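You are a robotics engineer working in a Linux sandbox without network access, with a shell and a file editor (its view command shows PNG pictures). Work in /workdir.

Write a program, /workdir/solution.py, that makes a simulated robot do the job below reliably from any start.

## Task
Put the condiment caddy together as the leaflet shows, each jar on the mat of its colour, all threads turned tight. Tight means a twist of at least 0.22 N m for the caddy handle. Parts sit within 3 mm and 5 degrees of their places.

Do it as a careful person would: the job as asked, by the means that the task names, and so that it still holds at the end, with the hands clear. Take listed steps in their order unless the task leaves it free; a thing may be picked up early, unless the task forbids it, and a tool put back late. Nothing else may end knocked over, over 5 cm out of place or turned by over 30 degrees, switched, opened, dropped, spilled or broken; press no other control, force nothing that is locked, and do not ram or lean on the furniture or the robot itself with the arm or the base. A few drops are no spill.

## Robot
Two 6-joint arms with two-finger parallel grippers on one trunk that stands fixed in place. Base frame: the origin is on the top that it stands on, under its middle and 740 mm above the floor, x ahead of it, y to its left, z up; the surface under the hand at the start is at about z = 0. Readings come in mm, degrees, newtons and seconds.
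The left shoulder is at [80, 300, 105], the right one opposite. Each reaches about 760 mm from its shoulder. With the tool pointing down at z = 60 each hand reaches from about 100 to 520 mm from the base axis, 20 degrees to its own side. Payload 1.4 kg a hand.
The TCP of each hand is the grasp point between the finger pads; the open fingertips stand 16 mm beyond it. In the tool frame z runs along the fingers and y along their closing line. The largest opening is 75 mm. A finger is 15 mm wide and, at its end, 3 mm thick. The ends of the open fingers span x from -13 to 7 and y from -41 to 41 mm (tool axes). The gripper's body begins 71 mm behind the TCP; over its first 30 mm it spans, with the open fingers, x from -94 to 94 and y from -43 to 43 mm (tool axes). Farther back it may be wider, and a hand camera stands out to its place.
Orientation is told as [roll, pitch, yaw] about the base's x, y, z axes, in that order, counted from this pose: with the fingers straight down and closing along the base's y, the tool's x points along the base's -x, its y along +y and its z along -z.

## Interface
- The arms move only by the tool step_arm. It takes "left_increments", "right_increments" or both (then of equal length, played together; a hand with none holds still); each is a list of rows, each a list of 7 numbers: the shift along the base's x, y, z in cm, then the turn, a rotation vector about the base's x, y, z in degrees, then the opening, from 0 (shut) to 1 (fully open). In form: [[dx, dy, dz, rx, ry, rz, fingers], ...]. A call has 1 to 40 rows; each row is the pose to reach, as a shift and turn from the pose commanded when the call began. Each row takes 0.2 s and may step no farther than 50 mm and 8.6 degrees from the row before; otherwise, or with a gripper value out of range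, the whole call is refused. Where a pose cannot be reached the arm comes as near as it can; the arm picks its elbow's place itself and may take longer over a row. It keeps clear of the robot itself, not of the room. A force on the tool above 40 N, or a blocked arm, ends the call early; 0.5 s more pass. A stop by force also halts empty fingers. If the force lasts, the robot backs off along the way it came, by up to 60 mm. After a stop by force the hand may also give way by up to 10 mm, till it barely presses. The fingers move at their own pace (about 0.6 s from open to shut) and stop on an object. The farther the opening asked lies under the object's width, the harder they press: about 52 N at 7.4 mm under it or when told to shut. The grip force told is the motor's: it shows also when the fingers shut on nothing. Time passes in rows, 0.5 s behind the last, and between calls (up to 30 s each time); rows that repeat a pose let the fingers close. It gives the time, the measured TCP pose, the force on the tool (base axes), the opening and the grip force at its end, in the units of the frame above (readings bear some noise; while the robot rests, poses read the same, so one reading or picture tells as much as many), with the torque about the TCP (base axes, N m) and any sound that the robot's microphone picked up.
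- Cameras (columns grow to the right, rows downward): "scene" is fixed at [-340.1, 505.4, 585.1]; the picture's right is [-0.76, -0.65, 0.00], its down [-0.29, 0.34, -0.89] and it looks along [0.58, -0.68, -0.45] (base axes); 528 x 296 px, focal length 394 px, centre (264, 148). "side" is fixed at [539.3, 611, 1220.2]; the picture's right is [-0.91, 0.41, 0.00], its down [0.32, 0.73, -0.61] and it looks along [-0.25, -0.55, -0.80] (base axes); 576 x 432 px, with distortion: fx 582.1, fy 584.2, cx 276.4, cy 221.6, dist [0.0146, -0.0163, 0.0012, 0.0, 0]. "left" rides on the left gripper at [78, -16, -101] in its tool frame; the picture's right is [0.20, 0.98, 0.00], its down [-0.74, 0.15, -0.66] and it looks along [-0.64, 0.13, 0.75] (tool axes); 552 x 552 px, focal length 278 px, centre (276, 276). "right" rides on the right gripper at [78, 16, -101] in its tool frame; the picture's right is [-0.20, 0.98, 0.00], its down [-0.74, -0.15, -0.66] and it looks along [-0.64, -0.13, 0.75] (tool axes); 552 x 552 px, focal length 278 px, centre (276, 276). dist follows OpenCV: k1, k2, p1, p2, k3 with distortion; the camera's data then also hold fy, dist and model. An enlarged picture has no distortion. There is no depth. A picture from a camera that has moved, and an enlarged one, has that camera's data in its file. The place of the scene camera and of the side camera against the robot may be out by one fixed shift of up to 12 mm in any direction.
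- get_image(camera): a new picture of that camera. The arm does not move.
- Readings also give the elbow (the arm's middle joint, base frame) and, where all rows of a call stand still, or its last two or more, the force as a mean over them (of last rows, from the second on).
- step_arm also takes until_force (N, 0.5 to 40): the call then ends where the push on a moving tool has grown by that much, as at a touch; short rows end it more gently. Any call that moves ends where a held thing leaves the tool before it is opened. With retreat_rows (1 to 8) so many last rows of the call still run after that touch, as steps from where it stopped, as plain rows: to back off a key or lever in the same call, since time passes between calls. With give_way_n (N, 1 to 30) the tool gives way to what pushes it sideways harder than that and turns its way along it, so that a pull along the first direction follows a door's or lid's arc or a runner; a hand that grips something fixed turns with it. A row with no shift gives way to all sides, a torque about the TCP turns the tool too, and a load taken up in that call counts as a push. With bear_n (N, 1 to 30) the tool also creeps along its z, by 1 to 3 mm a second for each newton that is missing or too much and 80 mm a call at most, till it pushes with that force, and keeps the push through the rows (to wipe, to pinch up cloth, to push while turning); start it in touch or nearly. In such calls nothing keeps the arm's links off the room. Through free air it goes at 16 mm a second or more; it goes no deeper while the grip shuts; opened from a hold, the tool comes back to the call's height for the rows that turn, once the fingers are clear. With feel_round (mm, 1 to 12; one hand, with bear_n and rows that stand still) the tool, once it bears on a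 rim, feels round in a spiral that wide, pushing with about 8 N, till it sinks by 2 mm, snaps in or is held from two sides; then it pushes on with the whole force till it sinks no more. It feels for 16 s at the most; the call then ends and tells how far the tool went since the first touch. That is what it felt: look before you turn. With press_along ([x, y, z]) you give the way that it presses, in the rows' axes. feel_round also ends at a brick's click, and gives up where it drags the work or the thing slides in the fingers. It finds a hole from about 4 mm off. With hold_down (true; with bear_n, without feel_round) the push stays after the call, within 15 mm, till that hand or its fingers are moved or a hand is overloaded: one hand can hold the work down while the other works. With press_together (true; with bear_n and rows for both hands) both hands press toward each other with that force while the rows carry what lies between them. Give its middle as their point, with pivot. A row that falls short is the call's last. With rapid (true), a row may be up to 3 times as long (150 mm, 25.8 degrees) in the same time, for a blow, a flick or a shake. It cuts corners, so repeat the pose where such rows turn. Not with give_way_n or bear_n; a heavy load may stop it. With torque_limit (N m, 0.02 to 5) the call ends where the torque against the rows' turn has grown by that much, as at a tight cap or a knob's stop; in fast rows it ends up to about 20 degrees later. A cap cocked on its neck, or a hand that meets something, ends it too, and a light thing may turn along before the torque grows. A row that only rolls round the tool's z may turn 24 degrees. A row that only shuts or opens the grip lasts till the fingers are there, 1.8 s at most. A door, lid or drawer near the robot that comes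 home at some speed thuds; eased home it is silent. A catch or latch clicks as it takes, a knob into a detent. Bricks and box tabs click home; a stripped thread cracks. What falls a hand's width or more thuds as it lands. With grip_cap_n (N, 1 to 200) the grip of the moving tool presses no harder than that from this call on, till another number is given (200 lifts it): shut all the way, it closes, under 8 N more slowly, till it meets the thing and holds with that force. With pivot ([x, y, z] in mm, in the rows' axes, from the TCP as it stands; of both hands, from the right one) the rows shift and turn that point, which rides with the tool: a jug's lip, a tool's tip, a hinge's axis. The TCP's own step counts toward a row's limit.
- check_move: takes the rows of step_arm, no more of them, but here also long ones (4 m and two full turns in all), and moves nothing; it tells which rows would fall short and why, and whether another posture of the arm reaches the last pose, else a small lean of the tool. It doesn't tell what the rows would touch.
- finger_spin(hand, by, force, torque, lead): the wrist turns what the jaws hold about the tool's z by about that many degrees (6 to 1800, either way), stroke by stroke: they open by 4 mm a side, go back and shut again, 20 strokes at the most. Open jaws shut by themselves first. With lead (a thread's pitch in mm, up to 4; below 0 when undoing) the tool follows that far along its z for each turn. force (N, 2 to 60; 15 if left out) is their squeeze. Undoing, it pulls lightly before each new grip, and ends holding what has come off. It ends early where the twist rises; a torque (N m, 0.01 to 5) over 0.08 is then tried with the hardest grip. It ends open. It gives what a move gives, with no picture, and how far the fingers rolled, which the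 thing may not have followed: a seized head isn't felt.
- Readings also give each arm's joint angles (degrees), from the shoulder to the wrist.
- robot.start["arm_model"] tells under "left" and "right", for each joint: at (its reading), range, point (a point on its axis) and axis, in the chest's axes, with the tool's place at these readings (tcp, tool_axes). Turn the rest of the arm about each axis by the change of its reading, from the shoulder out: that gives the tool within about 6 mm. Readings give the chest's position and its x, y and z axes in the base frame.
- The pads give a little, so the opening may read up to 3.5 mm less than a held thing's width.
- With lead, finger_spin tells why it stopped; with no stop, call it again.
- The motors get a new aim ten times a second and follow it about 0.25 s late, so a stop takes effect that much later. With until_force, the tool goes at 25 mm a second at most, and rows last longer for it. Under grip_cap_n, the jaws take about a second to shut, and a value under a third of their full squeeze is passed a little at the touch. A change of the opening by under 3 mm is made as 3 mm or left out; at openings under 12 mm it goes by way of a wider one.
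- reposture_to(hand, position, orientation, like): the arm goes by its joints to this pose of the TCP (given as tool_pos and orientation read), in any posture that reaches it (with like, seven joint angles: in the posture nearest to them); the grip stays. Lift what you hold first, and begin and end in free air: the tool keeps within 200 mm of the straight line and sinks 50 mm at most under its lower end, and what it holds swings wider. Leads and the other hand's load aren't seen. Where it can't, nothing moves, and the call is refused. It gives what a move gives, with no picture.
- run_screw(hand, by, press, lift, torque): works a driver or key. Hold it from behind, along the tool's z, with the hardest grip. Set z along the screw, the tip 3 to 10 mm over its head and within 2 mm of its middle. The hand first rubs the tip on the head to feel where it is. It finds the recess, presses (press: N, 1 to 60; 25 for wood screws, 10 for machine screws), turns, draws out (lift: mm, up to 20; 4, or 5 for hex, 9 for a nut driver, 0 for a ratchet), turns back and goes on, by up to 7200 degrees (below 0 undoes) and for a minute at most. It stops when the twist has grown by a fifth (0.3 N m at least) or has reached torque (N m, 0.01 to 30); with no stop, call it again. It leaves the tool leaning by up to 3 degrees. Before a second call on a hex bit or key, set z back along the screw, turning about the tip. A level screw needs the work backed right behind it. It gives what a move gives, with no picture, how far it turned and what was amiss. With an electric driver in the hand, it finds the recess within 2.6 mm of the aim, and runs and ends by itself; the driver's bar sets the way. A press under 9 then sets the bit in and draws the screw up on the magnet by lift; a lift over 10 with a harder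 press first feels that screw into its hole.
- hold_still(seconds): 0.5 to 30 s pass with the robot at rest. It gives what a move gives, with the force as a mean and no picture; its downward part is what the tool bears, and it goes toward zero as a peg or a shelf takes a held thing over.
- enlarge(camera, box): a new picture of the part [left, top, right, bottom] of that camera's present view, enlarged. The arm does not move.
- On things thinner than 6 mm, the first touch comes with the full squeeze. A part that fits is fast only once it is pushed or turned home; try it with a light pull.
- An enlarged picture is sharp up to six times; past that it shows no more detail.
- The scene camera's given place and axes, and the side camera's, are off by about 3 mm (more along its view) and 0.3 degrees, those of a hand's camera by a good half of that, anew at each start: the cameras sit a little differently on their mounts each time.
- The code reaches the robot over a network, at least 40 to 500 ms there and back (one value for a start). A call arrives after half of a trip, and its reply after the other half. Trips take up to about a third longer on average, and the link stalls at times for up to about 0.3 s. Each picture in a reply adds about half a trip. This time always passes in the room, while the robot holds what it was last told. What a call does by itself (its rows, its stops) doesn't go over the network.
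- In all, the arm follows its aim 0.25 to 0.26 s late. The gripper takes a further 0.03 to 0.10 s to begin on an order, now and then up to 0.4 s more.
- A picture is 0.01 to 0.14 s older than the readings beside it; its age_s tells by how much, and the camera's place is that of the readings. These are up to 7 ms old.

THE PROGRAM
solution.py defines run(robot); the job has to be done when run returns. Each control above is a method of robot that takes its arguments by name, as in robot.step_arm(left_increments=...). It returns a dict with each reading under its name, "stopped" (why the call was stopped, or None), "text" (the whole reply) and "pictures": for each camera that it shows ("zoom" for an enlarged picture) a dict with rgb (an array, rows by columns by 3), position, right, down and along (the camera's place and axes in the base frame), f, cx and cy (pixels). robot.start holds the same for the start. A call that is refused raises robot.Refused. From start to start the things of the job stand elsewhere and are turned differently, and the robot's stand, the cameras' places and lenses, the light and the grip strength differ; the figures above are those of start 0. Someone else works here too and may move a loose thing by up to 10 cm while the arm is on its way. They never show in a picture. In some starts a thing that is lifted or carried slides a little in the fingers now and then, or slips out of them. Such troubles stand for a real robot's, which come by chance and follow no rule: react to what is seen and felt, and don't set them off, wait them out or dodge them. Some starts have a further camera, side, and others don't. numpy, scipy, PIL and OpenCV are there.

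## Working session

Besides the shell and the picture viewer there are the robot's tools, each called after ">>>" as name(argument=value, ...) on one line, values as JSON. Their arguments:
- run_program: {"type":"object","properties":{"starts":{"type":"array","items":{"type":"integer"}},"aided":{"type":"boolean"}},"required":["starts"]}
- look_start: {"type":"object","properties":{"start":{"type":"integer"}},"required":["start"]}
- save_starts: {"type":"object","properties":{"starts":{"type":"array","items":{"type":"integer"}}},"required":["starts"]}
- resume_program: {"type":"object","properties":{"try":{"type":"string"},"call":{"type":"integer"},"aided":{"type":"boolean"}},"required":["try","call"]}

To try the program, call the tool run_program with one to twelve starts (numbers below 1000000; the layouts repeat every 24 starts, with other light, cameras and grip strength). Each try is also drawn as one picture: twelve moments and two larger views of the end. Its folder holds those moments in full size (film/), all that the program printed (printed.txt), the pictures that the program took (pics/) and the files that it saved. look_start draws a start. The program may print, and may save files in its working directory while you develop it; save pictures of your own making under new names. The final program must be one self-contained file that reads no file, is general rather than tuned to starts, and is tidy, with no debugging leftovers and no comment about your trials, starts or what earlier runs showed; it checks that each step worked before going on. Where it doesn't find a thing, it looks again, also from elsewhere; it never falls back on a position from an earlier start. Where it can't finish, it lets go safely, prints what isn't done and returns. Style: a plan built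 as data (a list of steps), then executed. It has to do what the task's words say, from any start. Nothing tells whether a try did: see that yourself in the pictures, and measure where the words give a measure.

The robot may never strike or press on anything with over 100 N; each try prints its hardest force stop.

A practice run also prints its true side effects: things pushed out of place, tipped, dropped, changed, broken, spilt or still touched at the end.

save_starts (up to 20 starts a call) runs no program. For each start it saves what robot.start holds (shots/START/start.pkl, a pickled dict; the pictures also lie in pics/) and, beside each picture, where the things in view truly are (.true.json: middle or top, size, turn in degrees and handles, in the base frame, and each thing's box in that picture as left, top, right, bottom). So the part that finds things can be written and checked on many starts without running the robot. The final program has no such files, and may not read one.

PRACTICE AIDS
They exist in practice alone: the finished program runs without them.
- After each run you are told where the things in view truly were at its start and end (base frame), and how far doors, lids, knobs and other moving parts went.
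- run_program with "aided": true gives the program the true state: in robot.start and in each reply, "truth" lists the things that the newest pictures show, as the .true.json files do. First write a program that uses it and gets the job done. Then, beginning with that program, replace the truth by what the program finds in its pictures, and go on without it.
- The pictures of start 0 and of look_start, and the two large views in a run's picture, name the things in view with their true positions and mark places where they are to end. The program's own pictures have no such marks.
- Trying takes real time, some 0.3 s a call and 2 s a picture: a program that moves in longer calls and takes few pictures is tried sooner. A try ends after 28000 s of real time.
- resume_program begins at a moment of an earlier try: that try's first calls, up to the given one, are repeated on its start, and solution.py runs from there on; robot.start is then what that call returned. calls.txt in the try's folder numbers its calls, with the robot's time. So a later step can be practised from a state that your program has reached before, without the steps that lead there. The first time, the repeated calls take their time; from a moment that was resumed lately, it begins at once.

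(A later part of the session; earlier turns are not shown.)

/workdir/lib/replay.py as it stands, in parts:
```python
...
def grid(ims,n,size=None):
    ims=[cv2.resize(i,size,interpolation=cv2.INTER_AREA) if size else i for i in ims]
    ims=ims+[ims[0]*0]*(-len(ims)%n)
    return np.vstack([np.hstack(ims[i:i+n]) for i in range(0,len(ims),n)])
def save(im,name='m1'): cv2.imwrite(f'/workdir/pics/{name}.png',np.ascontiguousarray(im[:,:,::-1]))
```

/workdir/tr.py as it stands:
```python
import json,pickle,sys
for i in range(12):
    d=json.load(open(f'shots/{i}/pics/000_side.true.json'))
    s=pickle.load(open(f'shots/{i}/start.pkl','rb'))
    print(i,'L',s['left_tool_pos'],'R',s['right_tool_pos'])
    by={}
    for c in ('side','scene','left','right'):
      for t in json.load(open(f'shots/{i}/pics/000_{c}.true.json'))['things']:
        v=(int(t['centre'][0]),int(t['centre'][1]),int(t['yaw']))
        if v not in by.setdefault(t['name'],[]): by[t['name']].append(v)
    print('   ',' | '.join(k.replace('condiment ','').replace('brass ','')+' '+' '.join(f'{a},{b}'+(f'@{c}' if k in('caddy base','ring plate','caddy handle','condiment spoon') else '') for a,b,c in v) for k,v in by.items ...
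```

View /workdir/start0/pics/000_side.png

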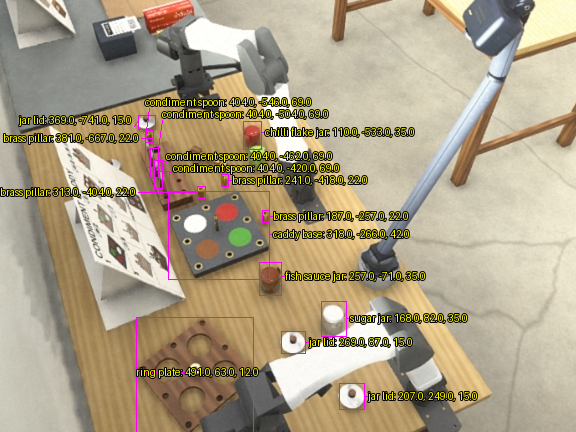

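```bash
cd /workdir && python3 tr.py; ls -la pics; cat lib/replay.py; ls runs/013_start0 runs/013_start0/film | head -40
```

```text
0 L [392.6, 296.7, 117.6] R [190.4, -627.2, 121.1]
    caddy base 318,-266@1 | ring plate 491,63@-71 | pillar 187,-257 241,-418 313,-404 381,-667 | spoon 404,-420@-90 404,-462@-90 404,-504@-90 404,-546@-90 | chilli flake jar 110,-533 | jar lid 369,-741 207,249 269,87 | sugar jar 168,82 | fish sauce jar 257,-71
1 L [397.2, 297.0, 126.5] R [176.8, -534.5, 125.1]
    caddy base 370,-55@76 | ring plate 393,389@3 | pillar 242,-227 165,-255 321,-474 463,-244 | spoon 404,-220@-90 404,-262@-90 404,-304@-90 404,-346@-90 | chilli flake jar 485,-423 | jar lid 115,-140 128,126 420,143 | sugar jar 286,178 | fish sauce jar 122,21
2 L [396.1, 296.6, 119.7] R [397.2, -296.5, 124.6]
    caddy base 315,155@-90 | ring plate 509,486@37 | pillar 344,289 453,-179 451,34 226,-331 | spoon 404,-20@-90 404,-62@-90 404,-104@-90 404,-146@-90 | chilli flake jar 185,-89 | jar lid 347,-273 305,423 140,575 | sugar jar 262,3 | fish sauce jar 210,396
3 L [397.4, 296.6, 107.2] R [292.1, -434.3, 125.7]
    caddy base 221,4@79 | ring plate 483,298@-124 | pillar 366,-30 462,-11 448,-398 306,-451 | spoon 404,-220@-90 404,-262@-90 404,-304@-90 404,-346@-90 | chilli flake jar 431,-85 | jar lid 393,-494 393,80 235,405 | sugar jar 294,313 | fish sauce jar 179,227
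4 L [395.7, 296.7, 122.4] R [239.7, -494.1, 126.5]
    caddy base 339,-117@-84 | ring plate 461,188@18 | pillar 488,-460 364,-583 464,-514 186,-217 | spoon 407,-324@-93 405,-366@-93 402,-408@-93 400,-450@-93 | chilli flake jar 232,-304 | jar lid 294,-577 167,179 292,265 | sugar jar 230,78 | fish sauce jar 238,402
5 L [398.3, 296.9, 116.9] R [86.6, -643.3, 120.9]
    caddy base 301,-276@-87 | ring plate 449,111@82 | pillar 469,-688 337,-476 306,-550 178,-620 | spoon 406,-437@-71 420,-477@-71 434,-516@-71 448,-556@-71 | chilli flake jar 203,-761 | jar lid 369,-740 134,218 228,7 | sugar jar 355,-100 | fish sauce jar 114,38
6 L [398.4, 296.4, 116.3] R [397.2, -296.6, 121.9]
    caddy base 330,273@-82 | ring plate 528,576@145 | pillar 265,33 338,-239 170,-182 440,-162 | spoon 440,67@-90 440,25@-90 440,-17@-90 440,-59@-90 | chilli flake jar 74,96 | jar lid 237,-296 281,440 139,455 | sugar jar 344,537 | fish sauce jar 224,670
7 L [397.7, 296.4, 108.9] R [85.3, -643.2, 120.4]
    caddy base 294,-223@-85 | ring plate 503,41@83 | pillar 419,-674 193,-411 451,-495 264,-663 | spoon 404,-420@-90 404,-462@-90 404,-504@-90 404,-546@-90 | chilli flake jar 184,-624 | jar lid 489,-594 346,178 112,-95 | sugar jar 455,-199 | fish sauce jar 338,8
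8 L [393.7, 297.2, 120.9] R [186.4, -531.0, 126.9]
    caddy base 315,-115@-2 | ring plate 315,133@73 | pillar 488,-251 302,-418 224,-465 492,-495 | spoon 396,-265@-87 399,-307@-87 401,-349@-87 403,-391@-87 | chilli flake jar 234,-269 | jar lid 186,-631 307,402 224,327 | sugar jar 106,3 | fish sauce jar 48,117
9 L [397.1, 297.0, 117.1] R [396.5, -296.8, 122.3]
    caddy base 234,221@1 | ring plate 522,470@177 | pillar 313,-45 246,62 206,-201 467,-26 | spoon 404,-20@-90 404,-62@-90 404,-104@-90 404,-146@-90 | chilli flake jar 315,45 | jar lid 107,-163 270,531 84,565 | sugar jar 464,164 | fish sauce jar 321,419
10 L [397.2, 296.5, 117.0] R [189.5, -625.6, 123.8]
    caddy base 342,-190@-86 | ring plate 443,170@-163 | pillar 253,-659 447,-461 322,-532 342,-641 | spoon 404,-420@-90 404,-462@-90 404,-504@-90 404,-546@-90 | chilli flake jar 238,-561 | jar lid 499,-673 144,210 160,-40 | sugar jar 150,45 | fish sauce jar 76,-115
11 L [396.3, 297.0, 117.5] R [189.2, -625.8, 124.5]
    caddy base 249,-273@84 | ring plate 414,120@-92 | pillar 164,-414 407,-353 285,-644 449,-644 | spoon 379,-453@-84 384,-494@-84 388,-536@-84 392,-578@-84 | chilli flake jar 467,-508 | jar lid 460,-414 146,84 236,-60 | sugar jar 436,-143 | fish sauce jar 177,194
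total 6428
drwxr-xr-x  2 agent agent    4096 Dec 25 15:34 .
drwxr-xr-x 11 agent agent    4096 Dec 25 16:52 ..
-rw-r--r--  1 agent agent 1952444 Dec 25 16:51 m1.png
-rw-r--r--  1 agent agent 1457603 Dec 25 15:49 m2.png
-rw-r--r--  1 agent agent 3159024 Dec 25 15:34 m3.png
import pickle,glob,cv2,numpy as np
def load(run):
    L=pickle.load(open(f'/workdir/runs/{run}/rec.pkl','rb'))
    for n,k,r in L[1:]:
        for p in r['pictures'].values(): p['rgb']=cv2.imdecode(p['rgb'],1)
    return L
def grid(ims,n,size=None):
    ims=[cv2.resize(i,size,interpolation=cv2.INTER_AREA) if size else i for i in ims]
    ims=ims+[ims[0]*0]*(-len(ims)%n)
    return np.vstack([np.hstack(ims[i:i+n]) for i in range(0,len(ims),n)])
def save(im,name='m1'): cv2.imwrite(f'/workdir/pics/{name}.png',np.ascontiguousarray(im[:,:,::-1]))
runs/013_start0:
calls.txt
film
film.png
fits.pkl
pics
printed.txt
rec.pkl
solution.py

runs/013_start0/film:
00_0s.png
01_23s.png
02_39s.png
03_69s.png
04_123s.png
05_151s.png
06_169s.png
07_237s.png
08_290s.png
09_344s.png
10_384s.png
11_453s.png
```

```bash
cd /workdir && cat shots/0/pics/000_side.true.json | head -c 2500; echo; nproc; free -g; python3 -c "import numba" ; which gcc cc
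```

```text
{"time_s": 0.0, "things": [{"name": "caddy base", "centre": [318.0, -266.0, 42.0], "size": [200.0, 200.0, 83.0], "yaw": 1.0, "tilt": 0, "foot_top_z": [0.0, 83.0], "box": [168, 191, 269, 279]}, {"name": "ring plate", "centre": [491.0, 63.0, 12.0], "size": [188.0, 188.0, 23.0], "yaw": -71.0, "tilt": 0, "foot_top_z": [0.0, 23.0], "box": [136, 317, 253, 433]}, {"name": "brass pillar", "centre": [187.0, -257.0, 22.0], "size": [18.0, 18.0, 44.0], "yaw": -134.0, "tilt": 0, "foot_top_z": [0.0, 44.0], "box": [262, 210, 269, 222]}, {"name": "condiment spoon", "centre": [404.0, -420.0, 69.0], "size": [22.0, 10.0, 121.0], "yaw": -90.0, "tilt": 0, "foot_top_z": [8.0, 129.0], "box": [159, 171, 169, 199]}, {"name": "chilli flake jar", "centre": [110.0, -533.0, 35.0], "size": [52.0, 52.0, 70.0], "yaw": 102.0, "tilt": 0, "foot_top_z": [0.0, 70.0], "box": [243, 121, 261, 149]}, {"name": "jar lid", "centre": [369.0, -741.0, 15.0], "size": [53.0, 53.0, 30.0], "yaw": 48.0, "tilt": 0, "foot_top_z": [0.0, 30.0], "box": [138, 115, 155, 129]}, {"name": "brass pillar", "centre": [241.0, -418.0, 22.0], "size": [18.0, 18.0, 44.0], "yaw": 95.0, "tilt": 0, "foot_top_z": [0.0, 44.0], "box": [221, 174, 228, 186]}, {"name": "condiment spoon", "centre": [404.0, -462.0, 69.0], "size": [22.0, 10.0, 121.0], "yaw": -90.0, "tilt": 0, "foot_top_z": [8.0, 129.0], "box": [154, 160, 162, 188]}, {"name": "sugar jar", "centre": [168.0, 82.0, 35.0], "size": [52.0, 52.0, 70.0], "yaw": -160.0, "tilt": 0, "foot_top_z": [0.0, 70.0], "box": [321, 301, 346, 336]}, {"name": "jar lid", "centre": [207.0, 249.0, 15.0], "size": [53.0, 53.0, 30.0], "yaw": 147.0, "tilt": 0, "foot_top_z": [0.0, 30.0], "box": [339, 383, 364, 409]}, {"name": "brass pillar", "centre": [313.0, -404.0, 22.0], "size": [18.0, 18.0, 44.0], "yaw":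 -60.0, "tilt": 0, "foot_top_z": [0.0, 44.0], "box": [197, 186, 205, 198]}, {"name": "condiment spoon", "centre": [404.0, -504.0, 69.0], "size": [22.0, 10.0, 121.0], "yaw": -90.0, "tilt": 0, "foot_top_z": [8.0, 129.0], "box": [150, 148, 158, 177]}, {"name": "fish sauce jar", "centre": [257.0, -71.0, 35.0], "size": [52.0, 52.0, 70.0], "yaw": -120.0, "tilt": 0, "foot_top_z": [0.0, 70.0], "box": [259, 262, 281, 295]}, {"name": "jar lid", "centre": [269.0, 87.0, 15.0], "size": [53.0, 53.0, 30.0], "yaw": -106.0, "tilt": 0, "foot_top_z": [0.0, 30.0], "box": [281, 331, 305, 353]}, {"name": "brass pillar", "centre": [381.0, -667.0, 22.0], "size": [18.0, 18.0, 44.0], "yaw": 85.0, "tilt": 0, "foot_top_z": [0
2
               total        used        free      shared  buff/cache   available
Mem:               3           0           3           0           0           3
Swap:              0           0           0Traceback (most recent call last):
  File "<string>", line 1, in <module>
    import numba
ModuleNotFoundError: No module named 'numba'
which: no gcc in (/usr/local/sbin:/usr/local/bin:/usr/sbin:/usr/bin:/sbin:/bin)
which: no cc in (/usr/local/sbin:/usr/local/bin:/usr/sbin:/usr/bin:/sbin:/bin)
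```

```bash
cd /workdir && ls runs/00[3-9]*/pics runs/010*/pics | head -150; cat runs/013_start0/printed.txt | head -150
```

```text
runs/003_start0/pics:
000_left.json
000_left.png
000_right.json
000_right.png
000_scene.json
000_scene.png
000_side.json
000_side.png
001_zoom.json
001_zoom.png
002_zoom.json
002_zoom.png
003_zoom.json
003_zoom.png
004_zoom.json
004_zoom.png
005_zoom.json
005_zoom.png
006_zoom.json
006_zoom.png
007_zoom.json
007_zoom.png
008_zoom.json
008_zoom.png
009_zoom.json
009_zoom.png
010_zoom.json
010_zoom.png

runs/004_start0/pics:
000_left.json
000_left.png
000_right.json
000_right.png
000_scene.json
000_scene.png
000_side.json
000_side.png
008_right.json
008_right.png
009_zoom.json
009_zoom.png
011_zoom.json
011_zoom.png
012_zoom.json
012_zoom.png
013_zoom.json
013_zoom.png

runs/005_start0/pics:
000_left.json
000_left.png
000_right.json
000_right.png
000_scene.json
000_scene.png
000_side.json
000_side.png
003_right.json
003_right.png
006_right.json
006_right.png
008_right.json
008_right.png
011_right.json
011_right.png
013_right.json
013_right.png
015_right.json
015_right.png
018_right.json
018_right.png
020_right.json
020_right.png
022_right.json
022_right.png
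025_right.json
025_right.png
027_right.json
027_right.png
030_right.json
030_right.png
032_right.json
032_right.png
034_right.json
034_right.png
037_right.json
037_right.png
039_right.json
039_right.png
042_right.json
042_right.png
044_right.json
044_right.png
047_right.json
047_right.png
049_right.json
049_right.png
052_right.json
052_right.png
054_right.json
054_right.png
057_right.json
057_right.png
059_right.json
059_right.png
062_right.json
062_right.png
064_right.json
064_right.png
066_right.json
066_right.png
069_right.json
069_right.png
071_right.json
071_right.png
073_right.json
073_right.png
076_right.json
076_right.png
079_right.json
079_right.png
081_right.json
081_right.png
084_right.json
084_right.png
086_right.json
086_right.png
088_right.json
088_right.png
091_right.json
091_right.png
093_right.json
093_right.png
095_right.json
095_right.png
098_right.json
098_right.png

runs/006_start1/pics:
000_left.json
000_left.png
000_right.json
000_right.png
000_scene.json
000_scene.png
000_side.json
000_side.png
004_right.json
[68] stock 207.35875391960144
[68] [  0.    0.   -0.5  -2.4   0.3  -0.    0.    0.    0.2 -11.3   0.6  -4.2  -1.3   1.6  -4.1  -0.2  -0.1  -0. ]
[68] [-0.1 -0.5 -0.   0.8  0.2  0.5  0.   0.   0.2  4.2  0.9 -4.9  0.6  1.7 -1.9 -0.   0.  -0. ]
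[68] base [ 317.9 -265.8    0. ] 1 0
[68] leaflet [ 560.5 -326.6   -1.4] 1 0
[68] ring plate [491.2  65.1  -2.5] 18 0
[68] rack [ 379.7 -509.6   -0.6] -90 0
[68] handle [ 213.5 -473.2    9.5] -50 87
[68] lid [270.3  89.5  -0.7] 0 0
[68] lid [207.3 252.9   0.6] 0 0
[68] lid [ 367.7 -740.8    0.7] 0 0
[68] lid [ 510.1 -608.5    0.4] 0 0
[68] green jar [ 128.2 -447.4    0.5] 0 0
[68] brown jar [257.1 -71.    0.6] 0 0
[68] red jar [ 110.1 -530.7   -1.4] 0 0
[68] white jar [169.   84.9  -1.1] 0 0
[68] pillar [ 187.4 -255.8   -1.2] 0 0
[68] pillar [ 241.  -417.1   -0.5] 0 0
[68] pillar [ 312.6 -403.2   -0.2] 0 0
[68] pillar [ 380.1 -666.7    0.1] 0 0
[68] spoon [ 403.8 -419.6    7.3] -90 0
[68] spoon [ 403.8 -461.6    7.3] -90 0
[68] spoon [ 403.8 -503.6    7.3] -90 0
[68] spoon [ 403.7 -545.6    7.3] -90 0
[68] STEP pillar 1
[69]     l 39 rows  at [147.8 576.1 248.7] miss [-3.2 -3.2 -0.4  0.3 -0.   0. ] F [-1.1 -2.5 -2.6] w0.0 
[70]     r 9 rows  at [ 238.  -416.    85.5] miss [-1.8  0.3 -1.  -0.2 -0.   0.4] F [ 0.4 -0.9  1.4] w31.0 
[71]   fit#0 pillar  q0.95 moved [-0.7  0.5 -0.4 -0.  -0.  -0. ] at [ 240.4 -416.5   -0.8]
[72]     r 4 rows  at [ 238.9 -415.9   57.1] miss [-0.3 -0.1  0.9 -0.   0.1 -0.1] F [-1.3 -0.1  0. ] w31.0 
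[73]     r 8 rows  at [ 239.2 -415.3   30.9] miss [ 0.1  0.5 -0.3  0.1  0.  -0.1] F [-1.  -0.4  2. ] w31.0 
[74]   fit#1 pillar  q1.00 moved [ 0.  -0.  -0.8 -0.  -0.   0. ] at [ 240.4 -416.5   -1.6]
[75]     r 2 rows  at [ 239.3 -415.6   30.5] miss [ 0.1 -0.3 -0.4 -0.  -0.1 -0.1] F [-0.1 -0.3  0.7] w17.0 
[76]     r 6 rows  at [ 238.6 -414.5   53. ] miss [-0.7  1.1 -1.5  0.3  0.6 -0.1] F [ 0.2  0.9 -1.7] w17.0 
[77]   fit#2 pillar held q0.92 moved [-0.  -0.5 -0.3  0.   0.1  0. ] at [ 239.5 -415.5   20.6]
[78]     r 15 rows  at [ 399.1 -266.3   74.6] miss [ 1.  -2.3  0.2 -0.1 -0.4  0.1] F [ 2.1 -0.5  0.9] w17.0 
[79]   fit#3 pillar held q0.97 moved [ 0.1  0.4 -0.3 -0.1  0.1 -0. ] at [ 401.1 -266.4   41.8]
[79]   fit#4 base  q0.95 moved [-0.4  0.3 -0.2 -0.  -0.   0.1] at [ 317.5 -265.5   -0.2]
[80]     r 5 rows  at [ 398.  -262.5   60.5] miss [ 0.4  1.6 -0.1 -0.  -0.3  0.1] F [-0.4 -0.6 -0.4] w17.0 
[81]   fit#5 pillar held q0.91 moved [ 0.4  0.2 -0.1  0.1  0.2  0. ] at [ 400.3 -262.3   27.6]
[81]   fit#6 base  q0.92 moved [-0.1  0.3  0.2  0.   0.   0. ] at [ 317.4 -265.2    0.1]
[82]     r 3 rows  at [ 396.4 -264.6   54. ] miss [-0.6 -0.7 -1.5  0.   0.1 -0. ] F [-2.9 -0.1 -1.1] w17.0 
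[83]     r 5 rows  at [ 396.9 -264.    42.9] miss [-0.1 -0.1  2.9 -0.1 -0.1  0. ] F [0.8 0.2 3. ] w17.0 
[84]     r 2 rows  at [ 397.5 -263.9   43.1] miss [ 0.6  0.1  0.2  0.  -0.1  0. ] F [0.5 0.6 0.5] w31.0 
[85]     r 7 rows  at [ 397.2 -263.9  101. ] miss [-0.3 -0.  -2.1 -0.   0.4 -0. ] F [-0.7  0.6 -1.9] w31.0 
[86]   fit#7 base  q0.98 moved [ 0.1 -0.6  0.2 -0.1 -0.1 -0.1] at [ 317.5 -265.8    0.3]
[86]   fit#8 pillar  q0.91 moved [-0.6  0.5 -0.1  0.  -0.   0. ] at [ 398.9 -263.9   11.3]
[86] STEP pillar 2
[87]     r 9 rows  at [ 188.9 -255.3   85.3] miss [ 1.5  0.6  0.4 -0.2 -0.3 -0.1] F [ 1.6 -0.7  1.3] w31.0 
[88]   fit#9 pillar  q1.00 moved [-0.9  0.3 -0.2  0.  -0.  -0. ] at [ 186.5 -255.5   -1.3]
[89]     r 5 rows  at [ 185.4 -256.2   55.3] miss [-1.1 -0.7  0.6  0.2  0.   0.2] F [-0.8  0.3 -0.1] w31.0 
[90]     r 8 rows  at [ 186.9 -254.2   29.4] miss [ 0.4  1.3 -0.2  0.   0.1 -0. ] F [0.9 1.  0.7] w31.0 
[91]   fit#10 pillar  q0.96 moved [-0.  -0.3 -0.5 -0.  -0.  -0. ] at [ 186.5 -255.8   -1.8]
[92]     r 2 rows  at [ 186.5 -255.9   28.7] miss [ 0.1 -0.1 -0.4  0.1  0.2 -0. ] F [-0.9  1.1  0.5] w31.0 
[93]     r 2 rows  at [ 186.4 -257.1   28.5] miss [-0.1 -1.2 -0.2  0.   0.1 -0.1] F [1.3 1.3 1.1] w17.0 
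[94]     r 6 rows  at [ 184.8 -257.4   51.8] miss [-1.6 -0.2 -0.7 -0.  -0.1  0.1] F [-2.4 -0.6 -2.2] w17.0 
[95]   fit#11 pillar held q1.00 moved [ 1.2  0.5  0.1  0.  -0.3  0. ] at [ 185.7 -256.8   21.6]
[96]     r 13 rows  at [ 317.9 -184.    70.5] miss [ 2.   0.7 -2.   0.3 -0.1  0.1] F [ 0.6 -0.3  0.5] w17.0 
[97]   fit#12 pillar held q1.00 moved [-0.  -0.2  0.  -0.  -0.1 -0. ] at [ 318.1 -183.2   40.2]
[97]   fit#13 base  q0.98 moved [-0.2  0.5 -0.3  0.2  0.3  0.2] at [ 317.3 -265.3   -0.1]
[98]     r 5 rows  at [ 314.1 -184.3   59.3] miss [-1.6 -0.1  0.9 -0.3  0.1  0.3] F [ 0.3  0.5 -0.2] w17.0 
[99]   fit#14 pillar held q0.99 moved [-0.1 -0.2  0.1 -0.2  0.2  0. ] at [ 313.9 -183.9   29.2]
[99]   fit#15 base  q0.97 moved [ 0.2 -0.3  0.2  0.1  0.   0. ] at [ 317.5 -265.6    0.1]
[100]     r 4 rows  at [ 316.2 -183.8   52.3] miss [ 0.3  0.6 -0.8 -0.   0.  -0. ] F [ 2.1  1.7 -0.3] w17.0 
[101]     r 5 rows  at [ 316.4 -184.7   41.4] miss [ 0.5 -0.4  3.8  0.1 -0.1 -0.2] F [0.9 0.3 5.4] w17.0 
[102]     r 2 rows  at [ 316.  -184.5   41.8] miss [-0.4  0.2  0.4 -0.1  0.   0.1] F [-0.8  0.3  0.5] w31.0 
[103]     r 7 rows  at [ 316.6 -185.2   98.2] miss [ 0.6 -0.7 -3.6  0.   0.1 -0.1] F [-0.6 -0.1 -1.3] w31.0 
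[104]   fit#16 base  q0.98 moved [-0.7 -1.1 -0.   0.   0.1 -0.3] at [ 316.8 -266.7    0.1]
[104]   fit#17 pillar  q0.98 moved [ 0.6  0.7 -0.1  0.  -0.  -0. ] at [ 316.2 -184.1   11.3]
[104] STEP pillar 3
[105]     r 9 rows  at [ 311.3 -404.7   89.5] miss [ 0.1 -1.5  2.7  0.1 -0.3  0. ] F [ 0.7 -0.6  1.4] w31.0 
[106]   fit#18 pillar  q1.00 moved [-0.9  0.5 -0.2 -0.  -0.   0. ] at [ 311.7 -402.7   -0.3]
[107]     r 5 rows  at [ 309.7 -401.4   55.6] miss [-0.7  1.3 -1.   0.3  0.2 -0.1] F [ 0.6 -1.1  1.2] w31.0 
[108]     r 7 rows  at [ 311.  -402.7   29.9] miss [ 0.6 -0.  -1.7 -0.1 -0.  -0.1] F [ 0.3 -0.3  1. ] w31.0 
[109]   fit#19 pillar  q0.97 moved [ 0.2 -0.6 -0.5 -0.  -0.   0. ] at [ 312.  -403.3   -0.9]
[110]     r 2 rows  at [ 311.5 -402.8   29.6] miss [ 0.5 -0.  -0.3 -0.1 -0.1 -0. ] F [-0.1  0.6  1.7] w17.0 
[111]     r 6 rows  at [ 308.8 -401.9   51.3] miss [-2.7  0.8 -2.3  0.3  0.7 -0. ] F [ 0.2  1.3 -1.8] w17.0 
[112]   fit#20 pillar held q1.00 moved [ 0.3  0.  -0.5  0.1 -0.4 -0. ] at [ 309.2 -401.8   20.3]
[113]     r 9 rows  at [ 319.6 -349.3   73.4] miss [ 2.  -0.6  0.6 -0.3 -0.2 -0. ] F [ 3.3 -0.9  0.4] w17.0 
[114]   fit#21 pillar held q1.00 moved [-0.  -0.2 -0.5 -0.3 -0.6  0. ] at [ 320.1 -349.7   41.8]
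[114]   fit#22 base  q0.97 moved [ 0.3  0.4 -0.2 -0.2 -0.1  0.1] at [ 317.1 -266.3   -0.1]
[115]     r 5 rows  at [ 316.1 -348.4   57.7] miss [-2.2 -0.3 -1.6 -0.1  0.2 -0. ] F [-3.   1.7 -2.5] w17.0 
[116]   fit#23 pillar held q1.00 moved [-0.4  0.6 -0.2  0.4  1.4 -0. ] at [ 315.7 -348.    26. ]
[116]   fit#24 base  q0.96 moved [ 0.3  0.2  0.2  0.  -0.   0. ] at [ 317.5 -266.     0.1]
[117]     r 3 rows  at [ 319.6 -347.6   54.7] miss [ 1.4  0.7  0.5 -0.   0.1  0.1] F [ 1.4 -0.8 -0.7] w17.0 
[118]     r 2 rows  at [ 318.4 -348.7   54.5] miss [ 0.2 -0.4  0.3 -0.1  0.   0. ] F [0.9 0.5 0.2] w17.0 
[119]     r 6 rows  at [ 318.  -348.3   42.4] miss [-0.3  0.   3.8 -0.  -0.3  0.2] F [ 0.5 -0.3  4.3] w17.0 
[120]     r 2 rows  at [ 318.  -348.2   42.7] miss [-0.   0.1  0.3 -0.1  0.   0.1] F [-0.4  0.4 -0.5] w31.0 
[121]     r 7 rows  at [ 316.2 -348.3   98.9] miss [-1.7 -0.1 -3.8  0.2  0.  -0.1] F [-0.3  1.5 -1.1] w31.0 
[122]   fit#25 base  q0.96 moved [-0.1 -0.4  0.  -0.1  0.  -0.1] at [ 317.4 -266.4    0.1]
[122]   fit#26 pillar  q1.00 moved [ 0.5 -0.6 -0.3 -0.  -0.  -0. ] at [ 319.1 -349.    10.8]
[122] STEP pillar 4
[123]     r 30 rows  at [ 381.  -666.4   87.5] miss [ 0.9  0.2  1.4 -0.3  0.2 -0.5] F [-4.8  7.  -2.8] w31.0 
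[124]   fit#27 pillar  q0.90 moved [ 0.5  0.5 -0.1 -0.  -0.   0. ] at [ 380.6 -666.2    0. ]
[125]     r 5 rows  at [ 381.8 -666.6   54.3] miss [ 1.2 -0.5 -1.7 -0.   0.3  0.4] F [ 4.9 -6.8  1.7] w31.0 
[126]     r 7 rows  at [ 380.  -666.1   28.7] miss [-0.6  0.1 -2.3  0.2  0.   0.1] F [ 1.2 -2.7  0.2] w31.0 
[127]   fit#28 pillar  q1.00 moved [-1.4 -1.6 -0.1 -0.1  0.   0. ] at [ 379.2 -667.8   -0. ]
[128]     r 2 rows  at [ 378.8 -668.5   31.3] miss [-0.4 -0.8  0.4  0.  -0.1  0.1] F [0.  0.1 0.1] w31.0 
[129]     r 2 rows  at [ 378.9 -668.4   31.4] miss [ 0.1  0.1  0.1 -0.   0.   0. ] F [-0.1 -1.1  0.5] w17.0 
[130]     r 5 rows  at [ 379.  -667.4   57.8] miss [ 0.1  1.   2.4 -0.  -0.  -0.1] F [-3.8  4.6 -1.6] w17.0 
[131]   fit#29 pillar held q1.00 moved [-0.2  0.  -0.2 -0.1  0.4 -0. ] at [ 379.3 -667.3   26.2]
[132]     r 37 rows  at [ 236.8 -267.8   73.2] miss [ 0.8 -0.2 -0.7  0.4 -0.2  0.3] F [ 0.  -0.2 -0.6] w17.0 
[133]   fit#30 pillar held q0.95 moved [-1.   0.4 -0.5  0.1  0.3  0. ] at [ 235.3 -267.3   41. ]
[133]   fit#31 base  q0.96 moved [-0.4  1.3 -0.1  0.1 -0.   0.2] at [ 317.  -265.1   -0.1]
[134]     r 5 rows  at [ 234.9 -266.9   60.5] miss [-1.5  0.1  0.3 -0.1  0.3 -0.5] F [ 0.3 -1.2 -0.2] w17.0 
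[135]   fit#32 pillar held q1.00 moved [-0.4 -0.   0.1  0.   0.4 -0. ] at [ 232.9 -266.7   28.4]
[135]   fit#33 base  q0.95 moved [ 0.  -0.2 -0.1 -0.   0.1  0. ] at [ 317.  -265.3   -0.2]
[136]     r 4 rows  at [ 237.5 -268.2   54.5] miss [ 0.8 -1.  -0.1  0.  -0.1 -0. ] F [-0.4 -0.6  0. ] w17.0 
[137]     r 2 rows  at [ 236.7 -267.5   54.4] miss [ 0.  -0.3 -0.2 -0.1  0.   0.2] F [2.3 0.6 1.5] w17.0 
[138]     r 6 rows  at [ 236.6 -267.    41.9] miss [-0.1  0.2  2.8 -0.1 -0.3  0.3] F [ 1.6 -0.9  2.9] w17.0 
[139]     r 2 rows  at [ 236.5 -267.3   42.1] miss [-0.1 -0.3  0.2 -0.  -0.  -0.1] F [ 0.  -0.4  0.8] w31.0 
[140]     r 7 rows  at [ 235.4 -267.    98.2] miss [-1.1  0.3 -3.9 -0.   0.4 -0. ] F [-0.8 -1.  -1.1] w31.0 
[141]   fit#34 base  q0.95 moved [-0.3  0.2  0.2  0.   0.  -0. ] at [ 316.7 -265.1   -0. ]
[141]   fit#35 pillar  q0.99 moved [-0.6  0.1 -0.1  0.  -0.  -0. ] at [ 234.2 -266.7   11.2]
[141] STEP ring plate
[142]     r 18 rows  at [488.5  62.3  77.9] miss [ 0.5 -0.5 -3.4  0.1  0.3 -0.3] F [4.  3.5 1.9] w37.0 
[143]   fit#36 ring plate  q0.68 moved [ 0.8 -1.8  2.1  0.  -0.1  0.2] at [492.1  63.2  -0.4]
[144]     r 4 rows  at [488.5  62.8  55.1] miss [-0.1  1.9  1.7 -0.  -0.4  0.1] F [5.8 4.9 1.1] w37.0 
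[145]     r 8 rows  at [489.   60.4  31.2] miss [ 0.3 -0.5  2.8 -0.1 -0.3  0.1] F [0.8 0.9 0.9] w37.0 
[146]   fit#37 ring plate  q0.66 moved [-0.6 -1.6 -0.5  0.1 -0.1 -0.3] at [491.4  61.6  -0.9]
[147]     r 2 rows  at [488.3  59.   26.6] miss [ 0.3 -0.2 -1.3  0.   0.3 -0. ] F [1.1 0.2 0.8] w37.0 
[148]     r 2 rows  at [488.1  58.2  25.8] miss [-0.2 -0.8 -0.8  0.1  0.1  0.1] F [-1.3 -1.7 -0.3] w22.2 
[149]     r 5 rows  at [483.2  54.4  43.7] miss [-4.9 -3.8 -6.1 -1.1  1.2  0. ] F [-1.9 -1.3 -2.1] w22.2 
[150]   fit#38 ring plate held q0.65 moved [-0.2  0.1  0.3  0.4 -0.4 -0.5] at [486.2  56.7  17.1]
[151]     r 24 rows  at [ 313.2 -264.7  136.2] miss [ 0.1  1.9  4.8  0.4  0.1 -0.2] F [1.  0.8 1.1] w22.2 
[152]   fit#39 ring plate held q0.56 moved [ 0.4 -0.  -0.6  0.1 -0.6 -0.5] at [ 317.3 -263.2  109.2]
[152]   fit#40 base  q1.00 moved [ 0.7 -1.2  0.  -0.  -0.1 -0.3] at [ 317.4 -266.3    0. ]
[153]     r 6 rows  at [ 313.8 -267.2  118. ] miss [ 0.3  0.5 -0.1  0.4 -0.3 -0.1] F [ 0.1  1.5 -0.6] w22.2 
[154]   fit#41 ring plate held q0.60 moved [-0.1  0.1  0.3 -0.  -0.1 -0.2] at [ 317.8 -265.6   91.3]
[154]   fit#42 base  q0.94 moved [-0.3 -0.  -0.  -0.1 -0.1 -0.2] at [ 317.1 -266.4   -0. ]
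[155]     r 3 rows  at [ 313.4 -268.   111.9] miss [ 0.2 -0.2 -0.4 -0.1 -0.  -0.1] F [ 0.3 -0.9 -0.7] w22.2 
[156]     r 11 rows  at [ 313.6 -267.6   72.7] miss [ 0.4  0.2  3.9 -0.  -0.   0.2] F [-1.5 -0.9  4.9] w22.0 
[157]     r 2 rows  at [ 313.6 -267.2   73. ] miss [-0.   0.4  0.3  0.   0.   0.1] F [0.1 0.2 0.1] w37.0 
[158]     r 7 rows  at [ 318.1 -266.8  129.8] miss [ 4.5  0.5 -3.2  0.1 -1.  -0. ] F [ 0.1  0.6 -0.9] w37.0 
[159]   fit#43 ring plate  q0.67 moved [ 1.2  1.  -0.1  0.   0.2 -0.5] at [ 318.3 -265.4   45.9]
[159]   fit#44 ring plate  q0.64 moved [-0.  -0.   0.  -0.   0.1  0. ] at [ 318.3 -265.4   45.9]
[159] STEP green jar
[160]     r 14 rows  at [ 129.1 -447.4  116.9] miss [ 0.8  0.1  2.4 -0.3  0.1 -0. ] F [ 0.1 -0.3  2.1] w65.0 
[161]   fit#45 green jar  q0.51 moved [-1.6 -0.5 -0.3 -0.  -0.   0. ] at [ 126.6 -448.     0.2]
[162]     r 5 rows  at [ 125.6 -448.6   84.4] miss [-1.  -0.7  0.2  0.3  0.1 -0.1] F [-0.5  0.7  0.4] w65.0 
[163]     r 8 rows  at [ 126.6 -449.    58.5] miss [-0.1 -1.  -0.6  0.1 -0.  -0. ] F [-0.3 -0.2  0.1] w65.0 
[164]   fit#46 green jar  q0.57 moved [ 0.7 -1.7 -1.8 -0.1  0.   0. ] at [ 127.4 -449.7   -1.6]
[165]     r 2 rows  at [ 126.6 -448.6   58.1] miss [ 0.   0.4 -0.4  0.1  0.1  0. ] F [-0.3 -0.8  2.1] w51.5 
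[166]     r 6 rows  at [ 126.1 -447.3   79.4] miss [-0.4  1.2 -2.7  0.2  0.  -0. ] F [ 0.2 -0.6 -2.1] w51.5 
[167]   fit#47 green jar held q0.70 moved [-0.2 -2.1 -1.6 -0.9 -0.1  0. ] at [ 126.5 -450.5   18. ]
[168]     r 17 rows  at [ 274.2 -223.1  137.7] miss [ 2.2 -1.7 -0.8 -0.1 -0.3 -0.1] F [ 1.6  1.2 -0.5] w51.2 
[169]   fit#48 green jar held q0.55 moved [-0.7  0.3 -1.1 -0.   0.3 -0. ] at [ 276.  -223.    75.2]
[169]   fit#49 ring plate  q0.80 moved [-1.4 -0.2  0.1  0.  -0.3 -0.3] at [ 316.9 -265.6   46. ]
[170]     r 5 rows  at [ 271.4 -220.7  126.4] miss [ 0.5  1.   0.9 -0.   0.1  0.4] F [ 0.7  1.4 -2.1] w51.2 
[171]   fit#50 green jar held q0.53 moved [ 0.1 -0.   0.5 -0.1 -0.2 -0. ] at [ 273.6 -220.5   64.4]
[171]   fit#51 ring plate  q0.79 moved [ 0.1  1.1  0.1 -0.1 -0.2  0.3] at [ 317.  -264.6   46.2]
```

View /workdir/pics/m3.png

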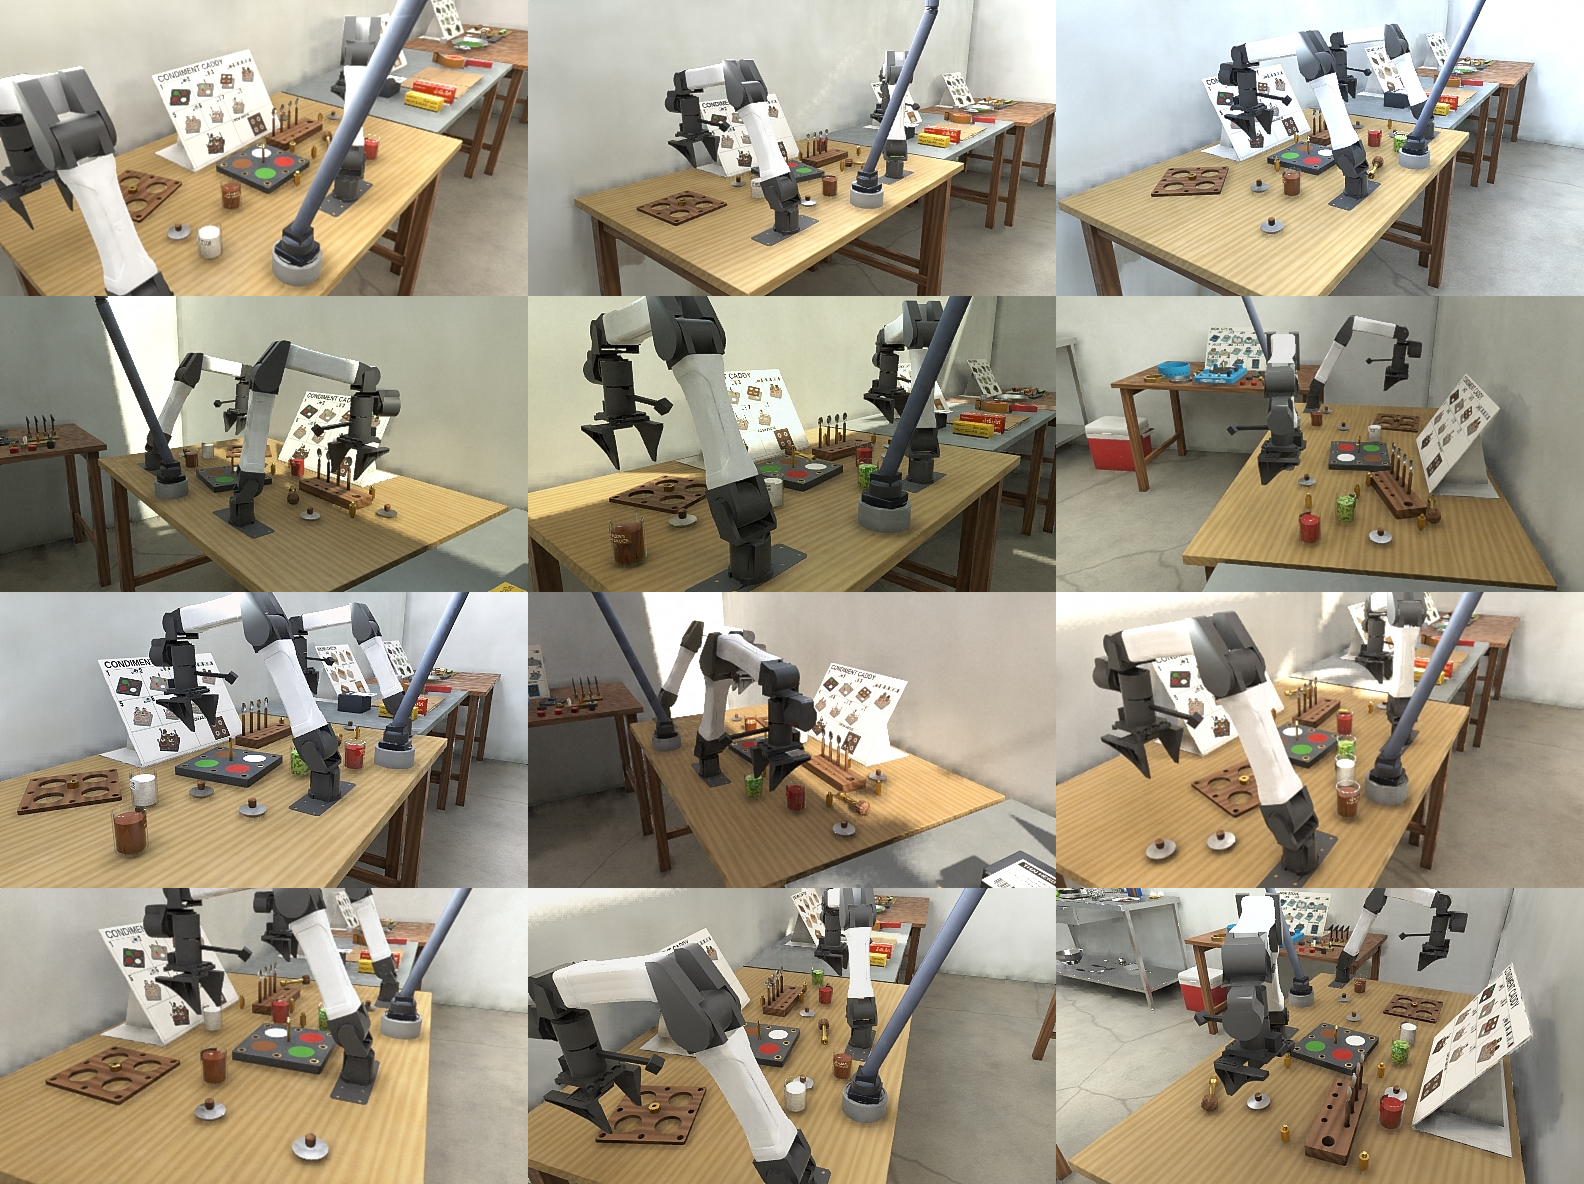

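View /workdir/runs/004_start0/pics/009_zoom.png

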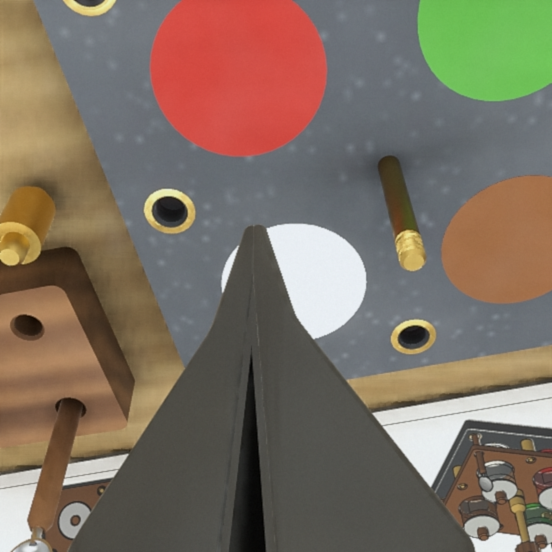

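```bash
cd /workdir && tail -n +151 runs/013_start0/printed.txt | head -60; head -30 runs/013_start0/calls.txt | cut -c1-200
```

```text
[172]     r 4 rows  at [ 271.2 -220.   118.6] miss [ 0.4  0.9 -0.7  0.1 -0.1 -0. ] F [4.5 1.1 0. ] w51.2 
[173]     r 2 rows  at [ 270.3 -220.7  118.9] miss [-0.5  0.2 -0.4  0.1 -0.1 -0.1] F [ 0.8 -0.2 -2.2] w51.2 
[174]     r 11 rows  at [ 273.6 -221.7   81.2] miss [ 2.9 -0.8  3.4 -0.  -0.5 -0. ] F [2.7 1.1 2.1] w51.2 
[175]     r 2 rows  at [ 273.8 -221.7   81.1] miss [ 0.2 -0.  -0.1 -0.1 -0.1 -0.1] F [-0.3 -0.1  0. ] w65.2 
[176]     r 7 rows  at [ 268.5 -223.2  139.2] miss [-5.3 -1.5 -1.9 -0.1  0.9  0.1] F [ 1.4  0.1 -0.2] w65.2 
[177]   fit#52 ring plate  q0.77 moved [-1.  -0.5 -0.3 -0.1  0.   1.7] at [ 315.9 -265.1   45.9]
[177]   fit#53 green jar  q0.73 moved [-0.6  0.  -0.2  0.  -0.   0. ] at [ 270.2 -222.6   19.3]
[177] STEP brown jar
[178]     r 7 rows  at [257.2 -69.9 115.1] miss [ 0.1  1.   0.5  0.1  0.1 -0.1] F [ 0.1 -0.4  1.4] w65.2 
[179]   fit#54 brown jar  q0.47 moved [-1.9  1.2 -0.3 -0.  -0.  -0. ] at [255.2 -69.8   0.4]
[180]     r 5 rows  at [256.8 -69.9  83.4] miss [ 1.6 -0.1 -1.   0.1  0.  -0. ] F [ 0.2 -0.1  1. ] w65.2 
[181]     r 7 rows  at [255.4 -69.5  60.6] miss [0.2 0.2 1.2 0.2 0.  0.2] F [1.8 0.5 1. ] w65.2 
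[182]   fit#55 brown jar  q0.47 moved [ 0.7  0.3 -1.1 -0.  -0.  -0. ] at [255.8 -69.4  -0.8]
[183]     r 2 rows  at [255.4 -69.6  60.5] miss [ 0.  -0.1 -0.1 -0.3 -0.3 -0. ] F [ 1.9 -0.4  2. ] w51.0 
[184]     r 5 rows  at [254.3 -69.4  79.3] miss [-1.1  0.3 -5.2 -0.6  0.4 -0. ] F [-0.8 -1.1 -3.1] w51.0 
[185]   fit#56 brown jar held q0.52 moved [ 2.3  2.4 -2.5  0.8 -1.1  0. ] at [256.5 -67.3  15.6]
[186]     r 13 rows  at [ 357.3 -219.5  142.9] miss [ 1.3  1.1  2.1  0.4 -0.3  0.1] F [ 0.5  0.5 -0.7] w51.0 
[187]   fit#57 brown jar held q0.46 moved [-0.4 -0.6 -0.4 -0.1  0.2 -0. ] at [ 359.8 -218.7   78.7]
[187]   fit#58 ring plate  q0.66 moved [ 0.4 -0.8 -0.1 -0.2 -0.  -0. ] at [ 316.4 -265.9   45.8]
[188]     r 5 rows  at [ 357.1 -219.8  124.9] miss [ 0.4  1.  -2.   0.   0.1  0.2] F [ 1.6  1.1 -0.5] w51.0 
[189]   fit#59 brown jar held q0.45 moved [-0.1 -0.4  0.2 -0.1  0.1 -0. ] at [ 359.3 -220.    60.9]
[189]   fit#60 brown jar held q0.55 moved [ 0.3 -0.4  3.3 -0.2 -7.  -0. ] at [ 366.5 -217.4   58.2]
[189]   fit#61 ring plate  q0.64 moved [-0.1 -0.1  0.1 -0.2 -0.   0.2] at [ 316.2 -266.    45.8]
[190]     r 3 rows  at [ 356.2 -221.1  125.1] miss [-0.8 -1.2  0.5 -0.1 -0.6 -0.3] F [-6.5 -2.5 -4.6] w51.0 
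[191]     r 2 rows  at [ 357.5 -220.4  125. ] miss [ 0.6 -0.5  0.4  0.1 -0.2 -0.1] F [-1.5 -0.7 -2.5] w51.0 
[192]     r 11 rows  at [ 356.1 -219.5  114.2] miss [-0.8  0.4 31.1  0.9 -2.9  0.1] F [ 3.5  0.7 18.6] w51.0 
Traceback (most recent call last):
  File "solution.py", line 1221, in run
    ev('STEP',step.text); job.do(step)
                          ~~~~~~^^^^^^
  File "solution.py", line 1159, in do
    self.put(carry, step.sink)
    ~~~~~~~~^^^^^^^^^^^^^^^^^^
  File "solution.py", line 1144, in put
    raise Trouble(f"the {arm.load.kind.name} does not go in")
<run_path>.Trouble: the brown jar does not go in
[192] back (most recent call last):
  File "solution.py", line 1221, in run
    ev('STEP',step.text); job.do(step)
                          ~~~~~~^^^^^^
  File "solution.py", line 1159, in do
    self.put(carry, step.sink)
    ~~~~~~~~^^^^^^^^^^^^^^^^^^
  File "solution.py", line 1144, in put
    raise Trouble(f"the {arm.load.kind.name} does not go in")
<run_path>.Trouble: the brown jar does not go in

1 3.6 s step_arm
2 7.2 s step_arm
3 16.7 s step_arm
4 16.8 s get_image
5 18.9 s step_arm
6 18.9 s get_image
7 21.0 s step_arm
8 21.0 s get_image
9 23.2 s step_arm
10 23.2 s get_image
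11 25.3 s step_arm
12 25.4 s get_image
13 32.6 s step_arm
14 32.7 s get_image
15 34.8 s step_arm
16 34.9 s get_image
17 36.9 s step_arm
18 37.0 s get_image
19 39.0 s step_arm
20 39.1 s get_image
21 41.1 s step_arm
22 41.2 s get_image
23 52.7 s step_arm
24 62.3 s step_arm
25 62.3 s get_image
26 64.4 s step_arm
27 64.5 s get_image
28 66.5 s step_arm
29 66.6 s get_image
30 68.6 s step_arm
```

```bash
cd /workdir && timeout 60 python3 -c "
import sys; sys.path.insert(0,'lib')
from replay import *
fs=sorted(glob.glob('runs/004_start0/pics/01*zoom.png'))+sorted(glob.glob('runs/003_start0/pics/00[1-3]_zoom.png'))
print(fs)
save(grid([cv2.imread(f)[:,:,::-1] for f in fs],3,(552,552)))"
```

```text
['runs/004_start0/pics/011_zoom.png', 'runs/004_start0/pics/012_zoom.png', 'runs/004_start0/pics/013_zoom.png', 'runs/003_start0/pics/001_zoom.png', 'runs/003_start0/pics/002_zoom.png', 'runs/003_start0/pics/003_zoom.png']
```

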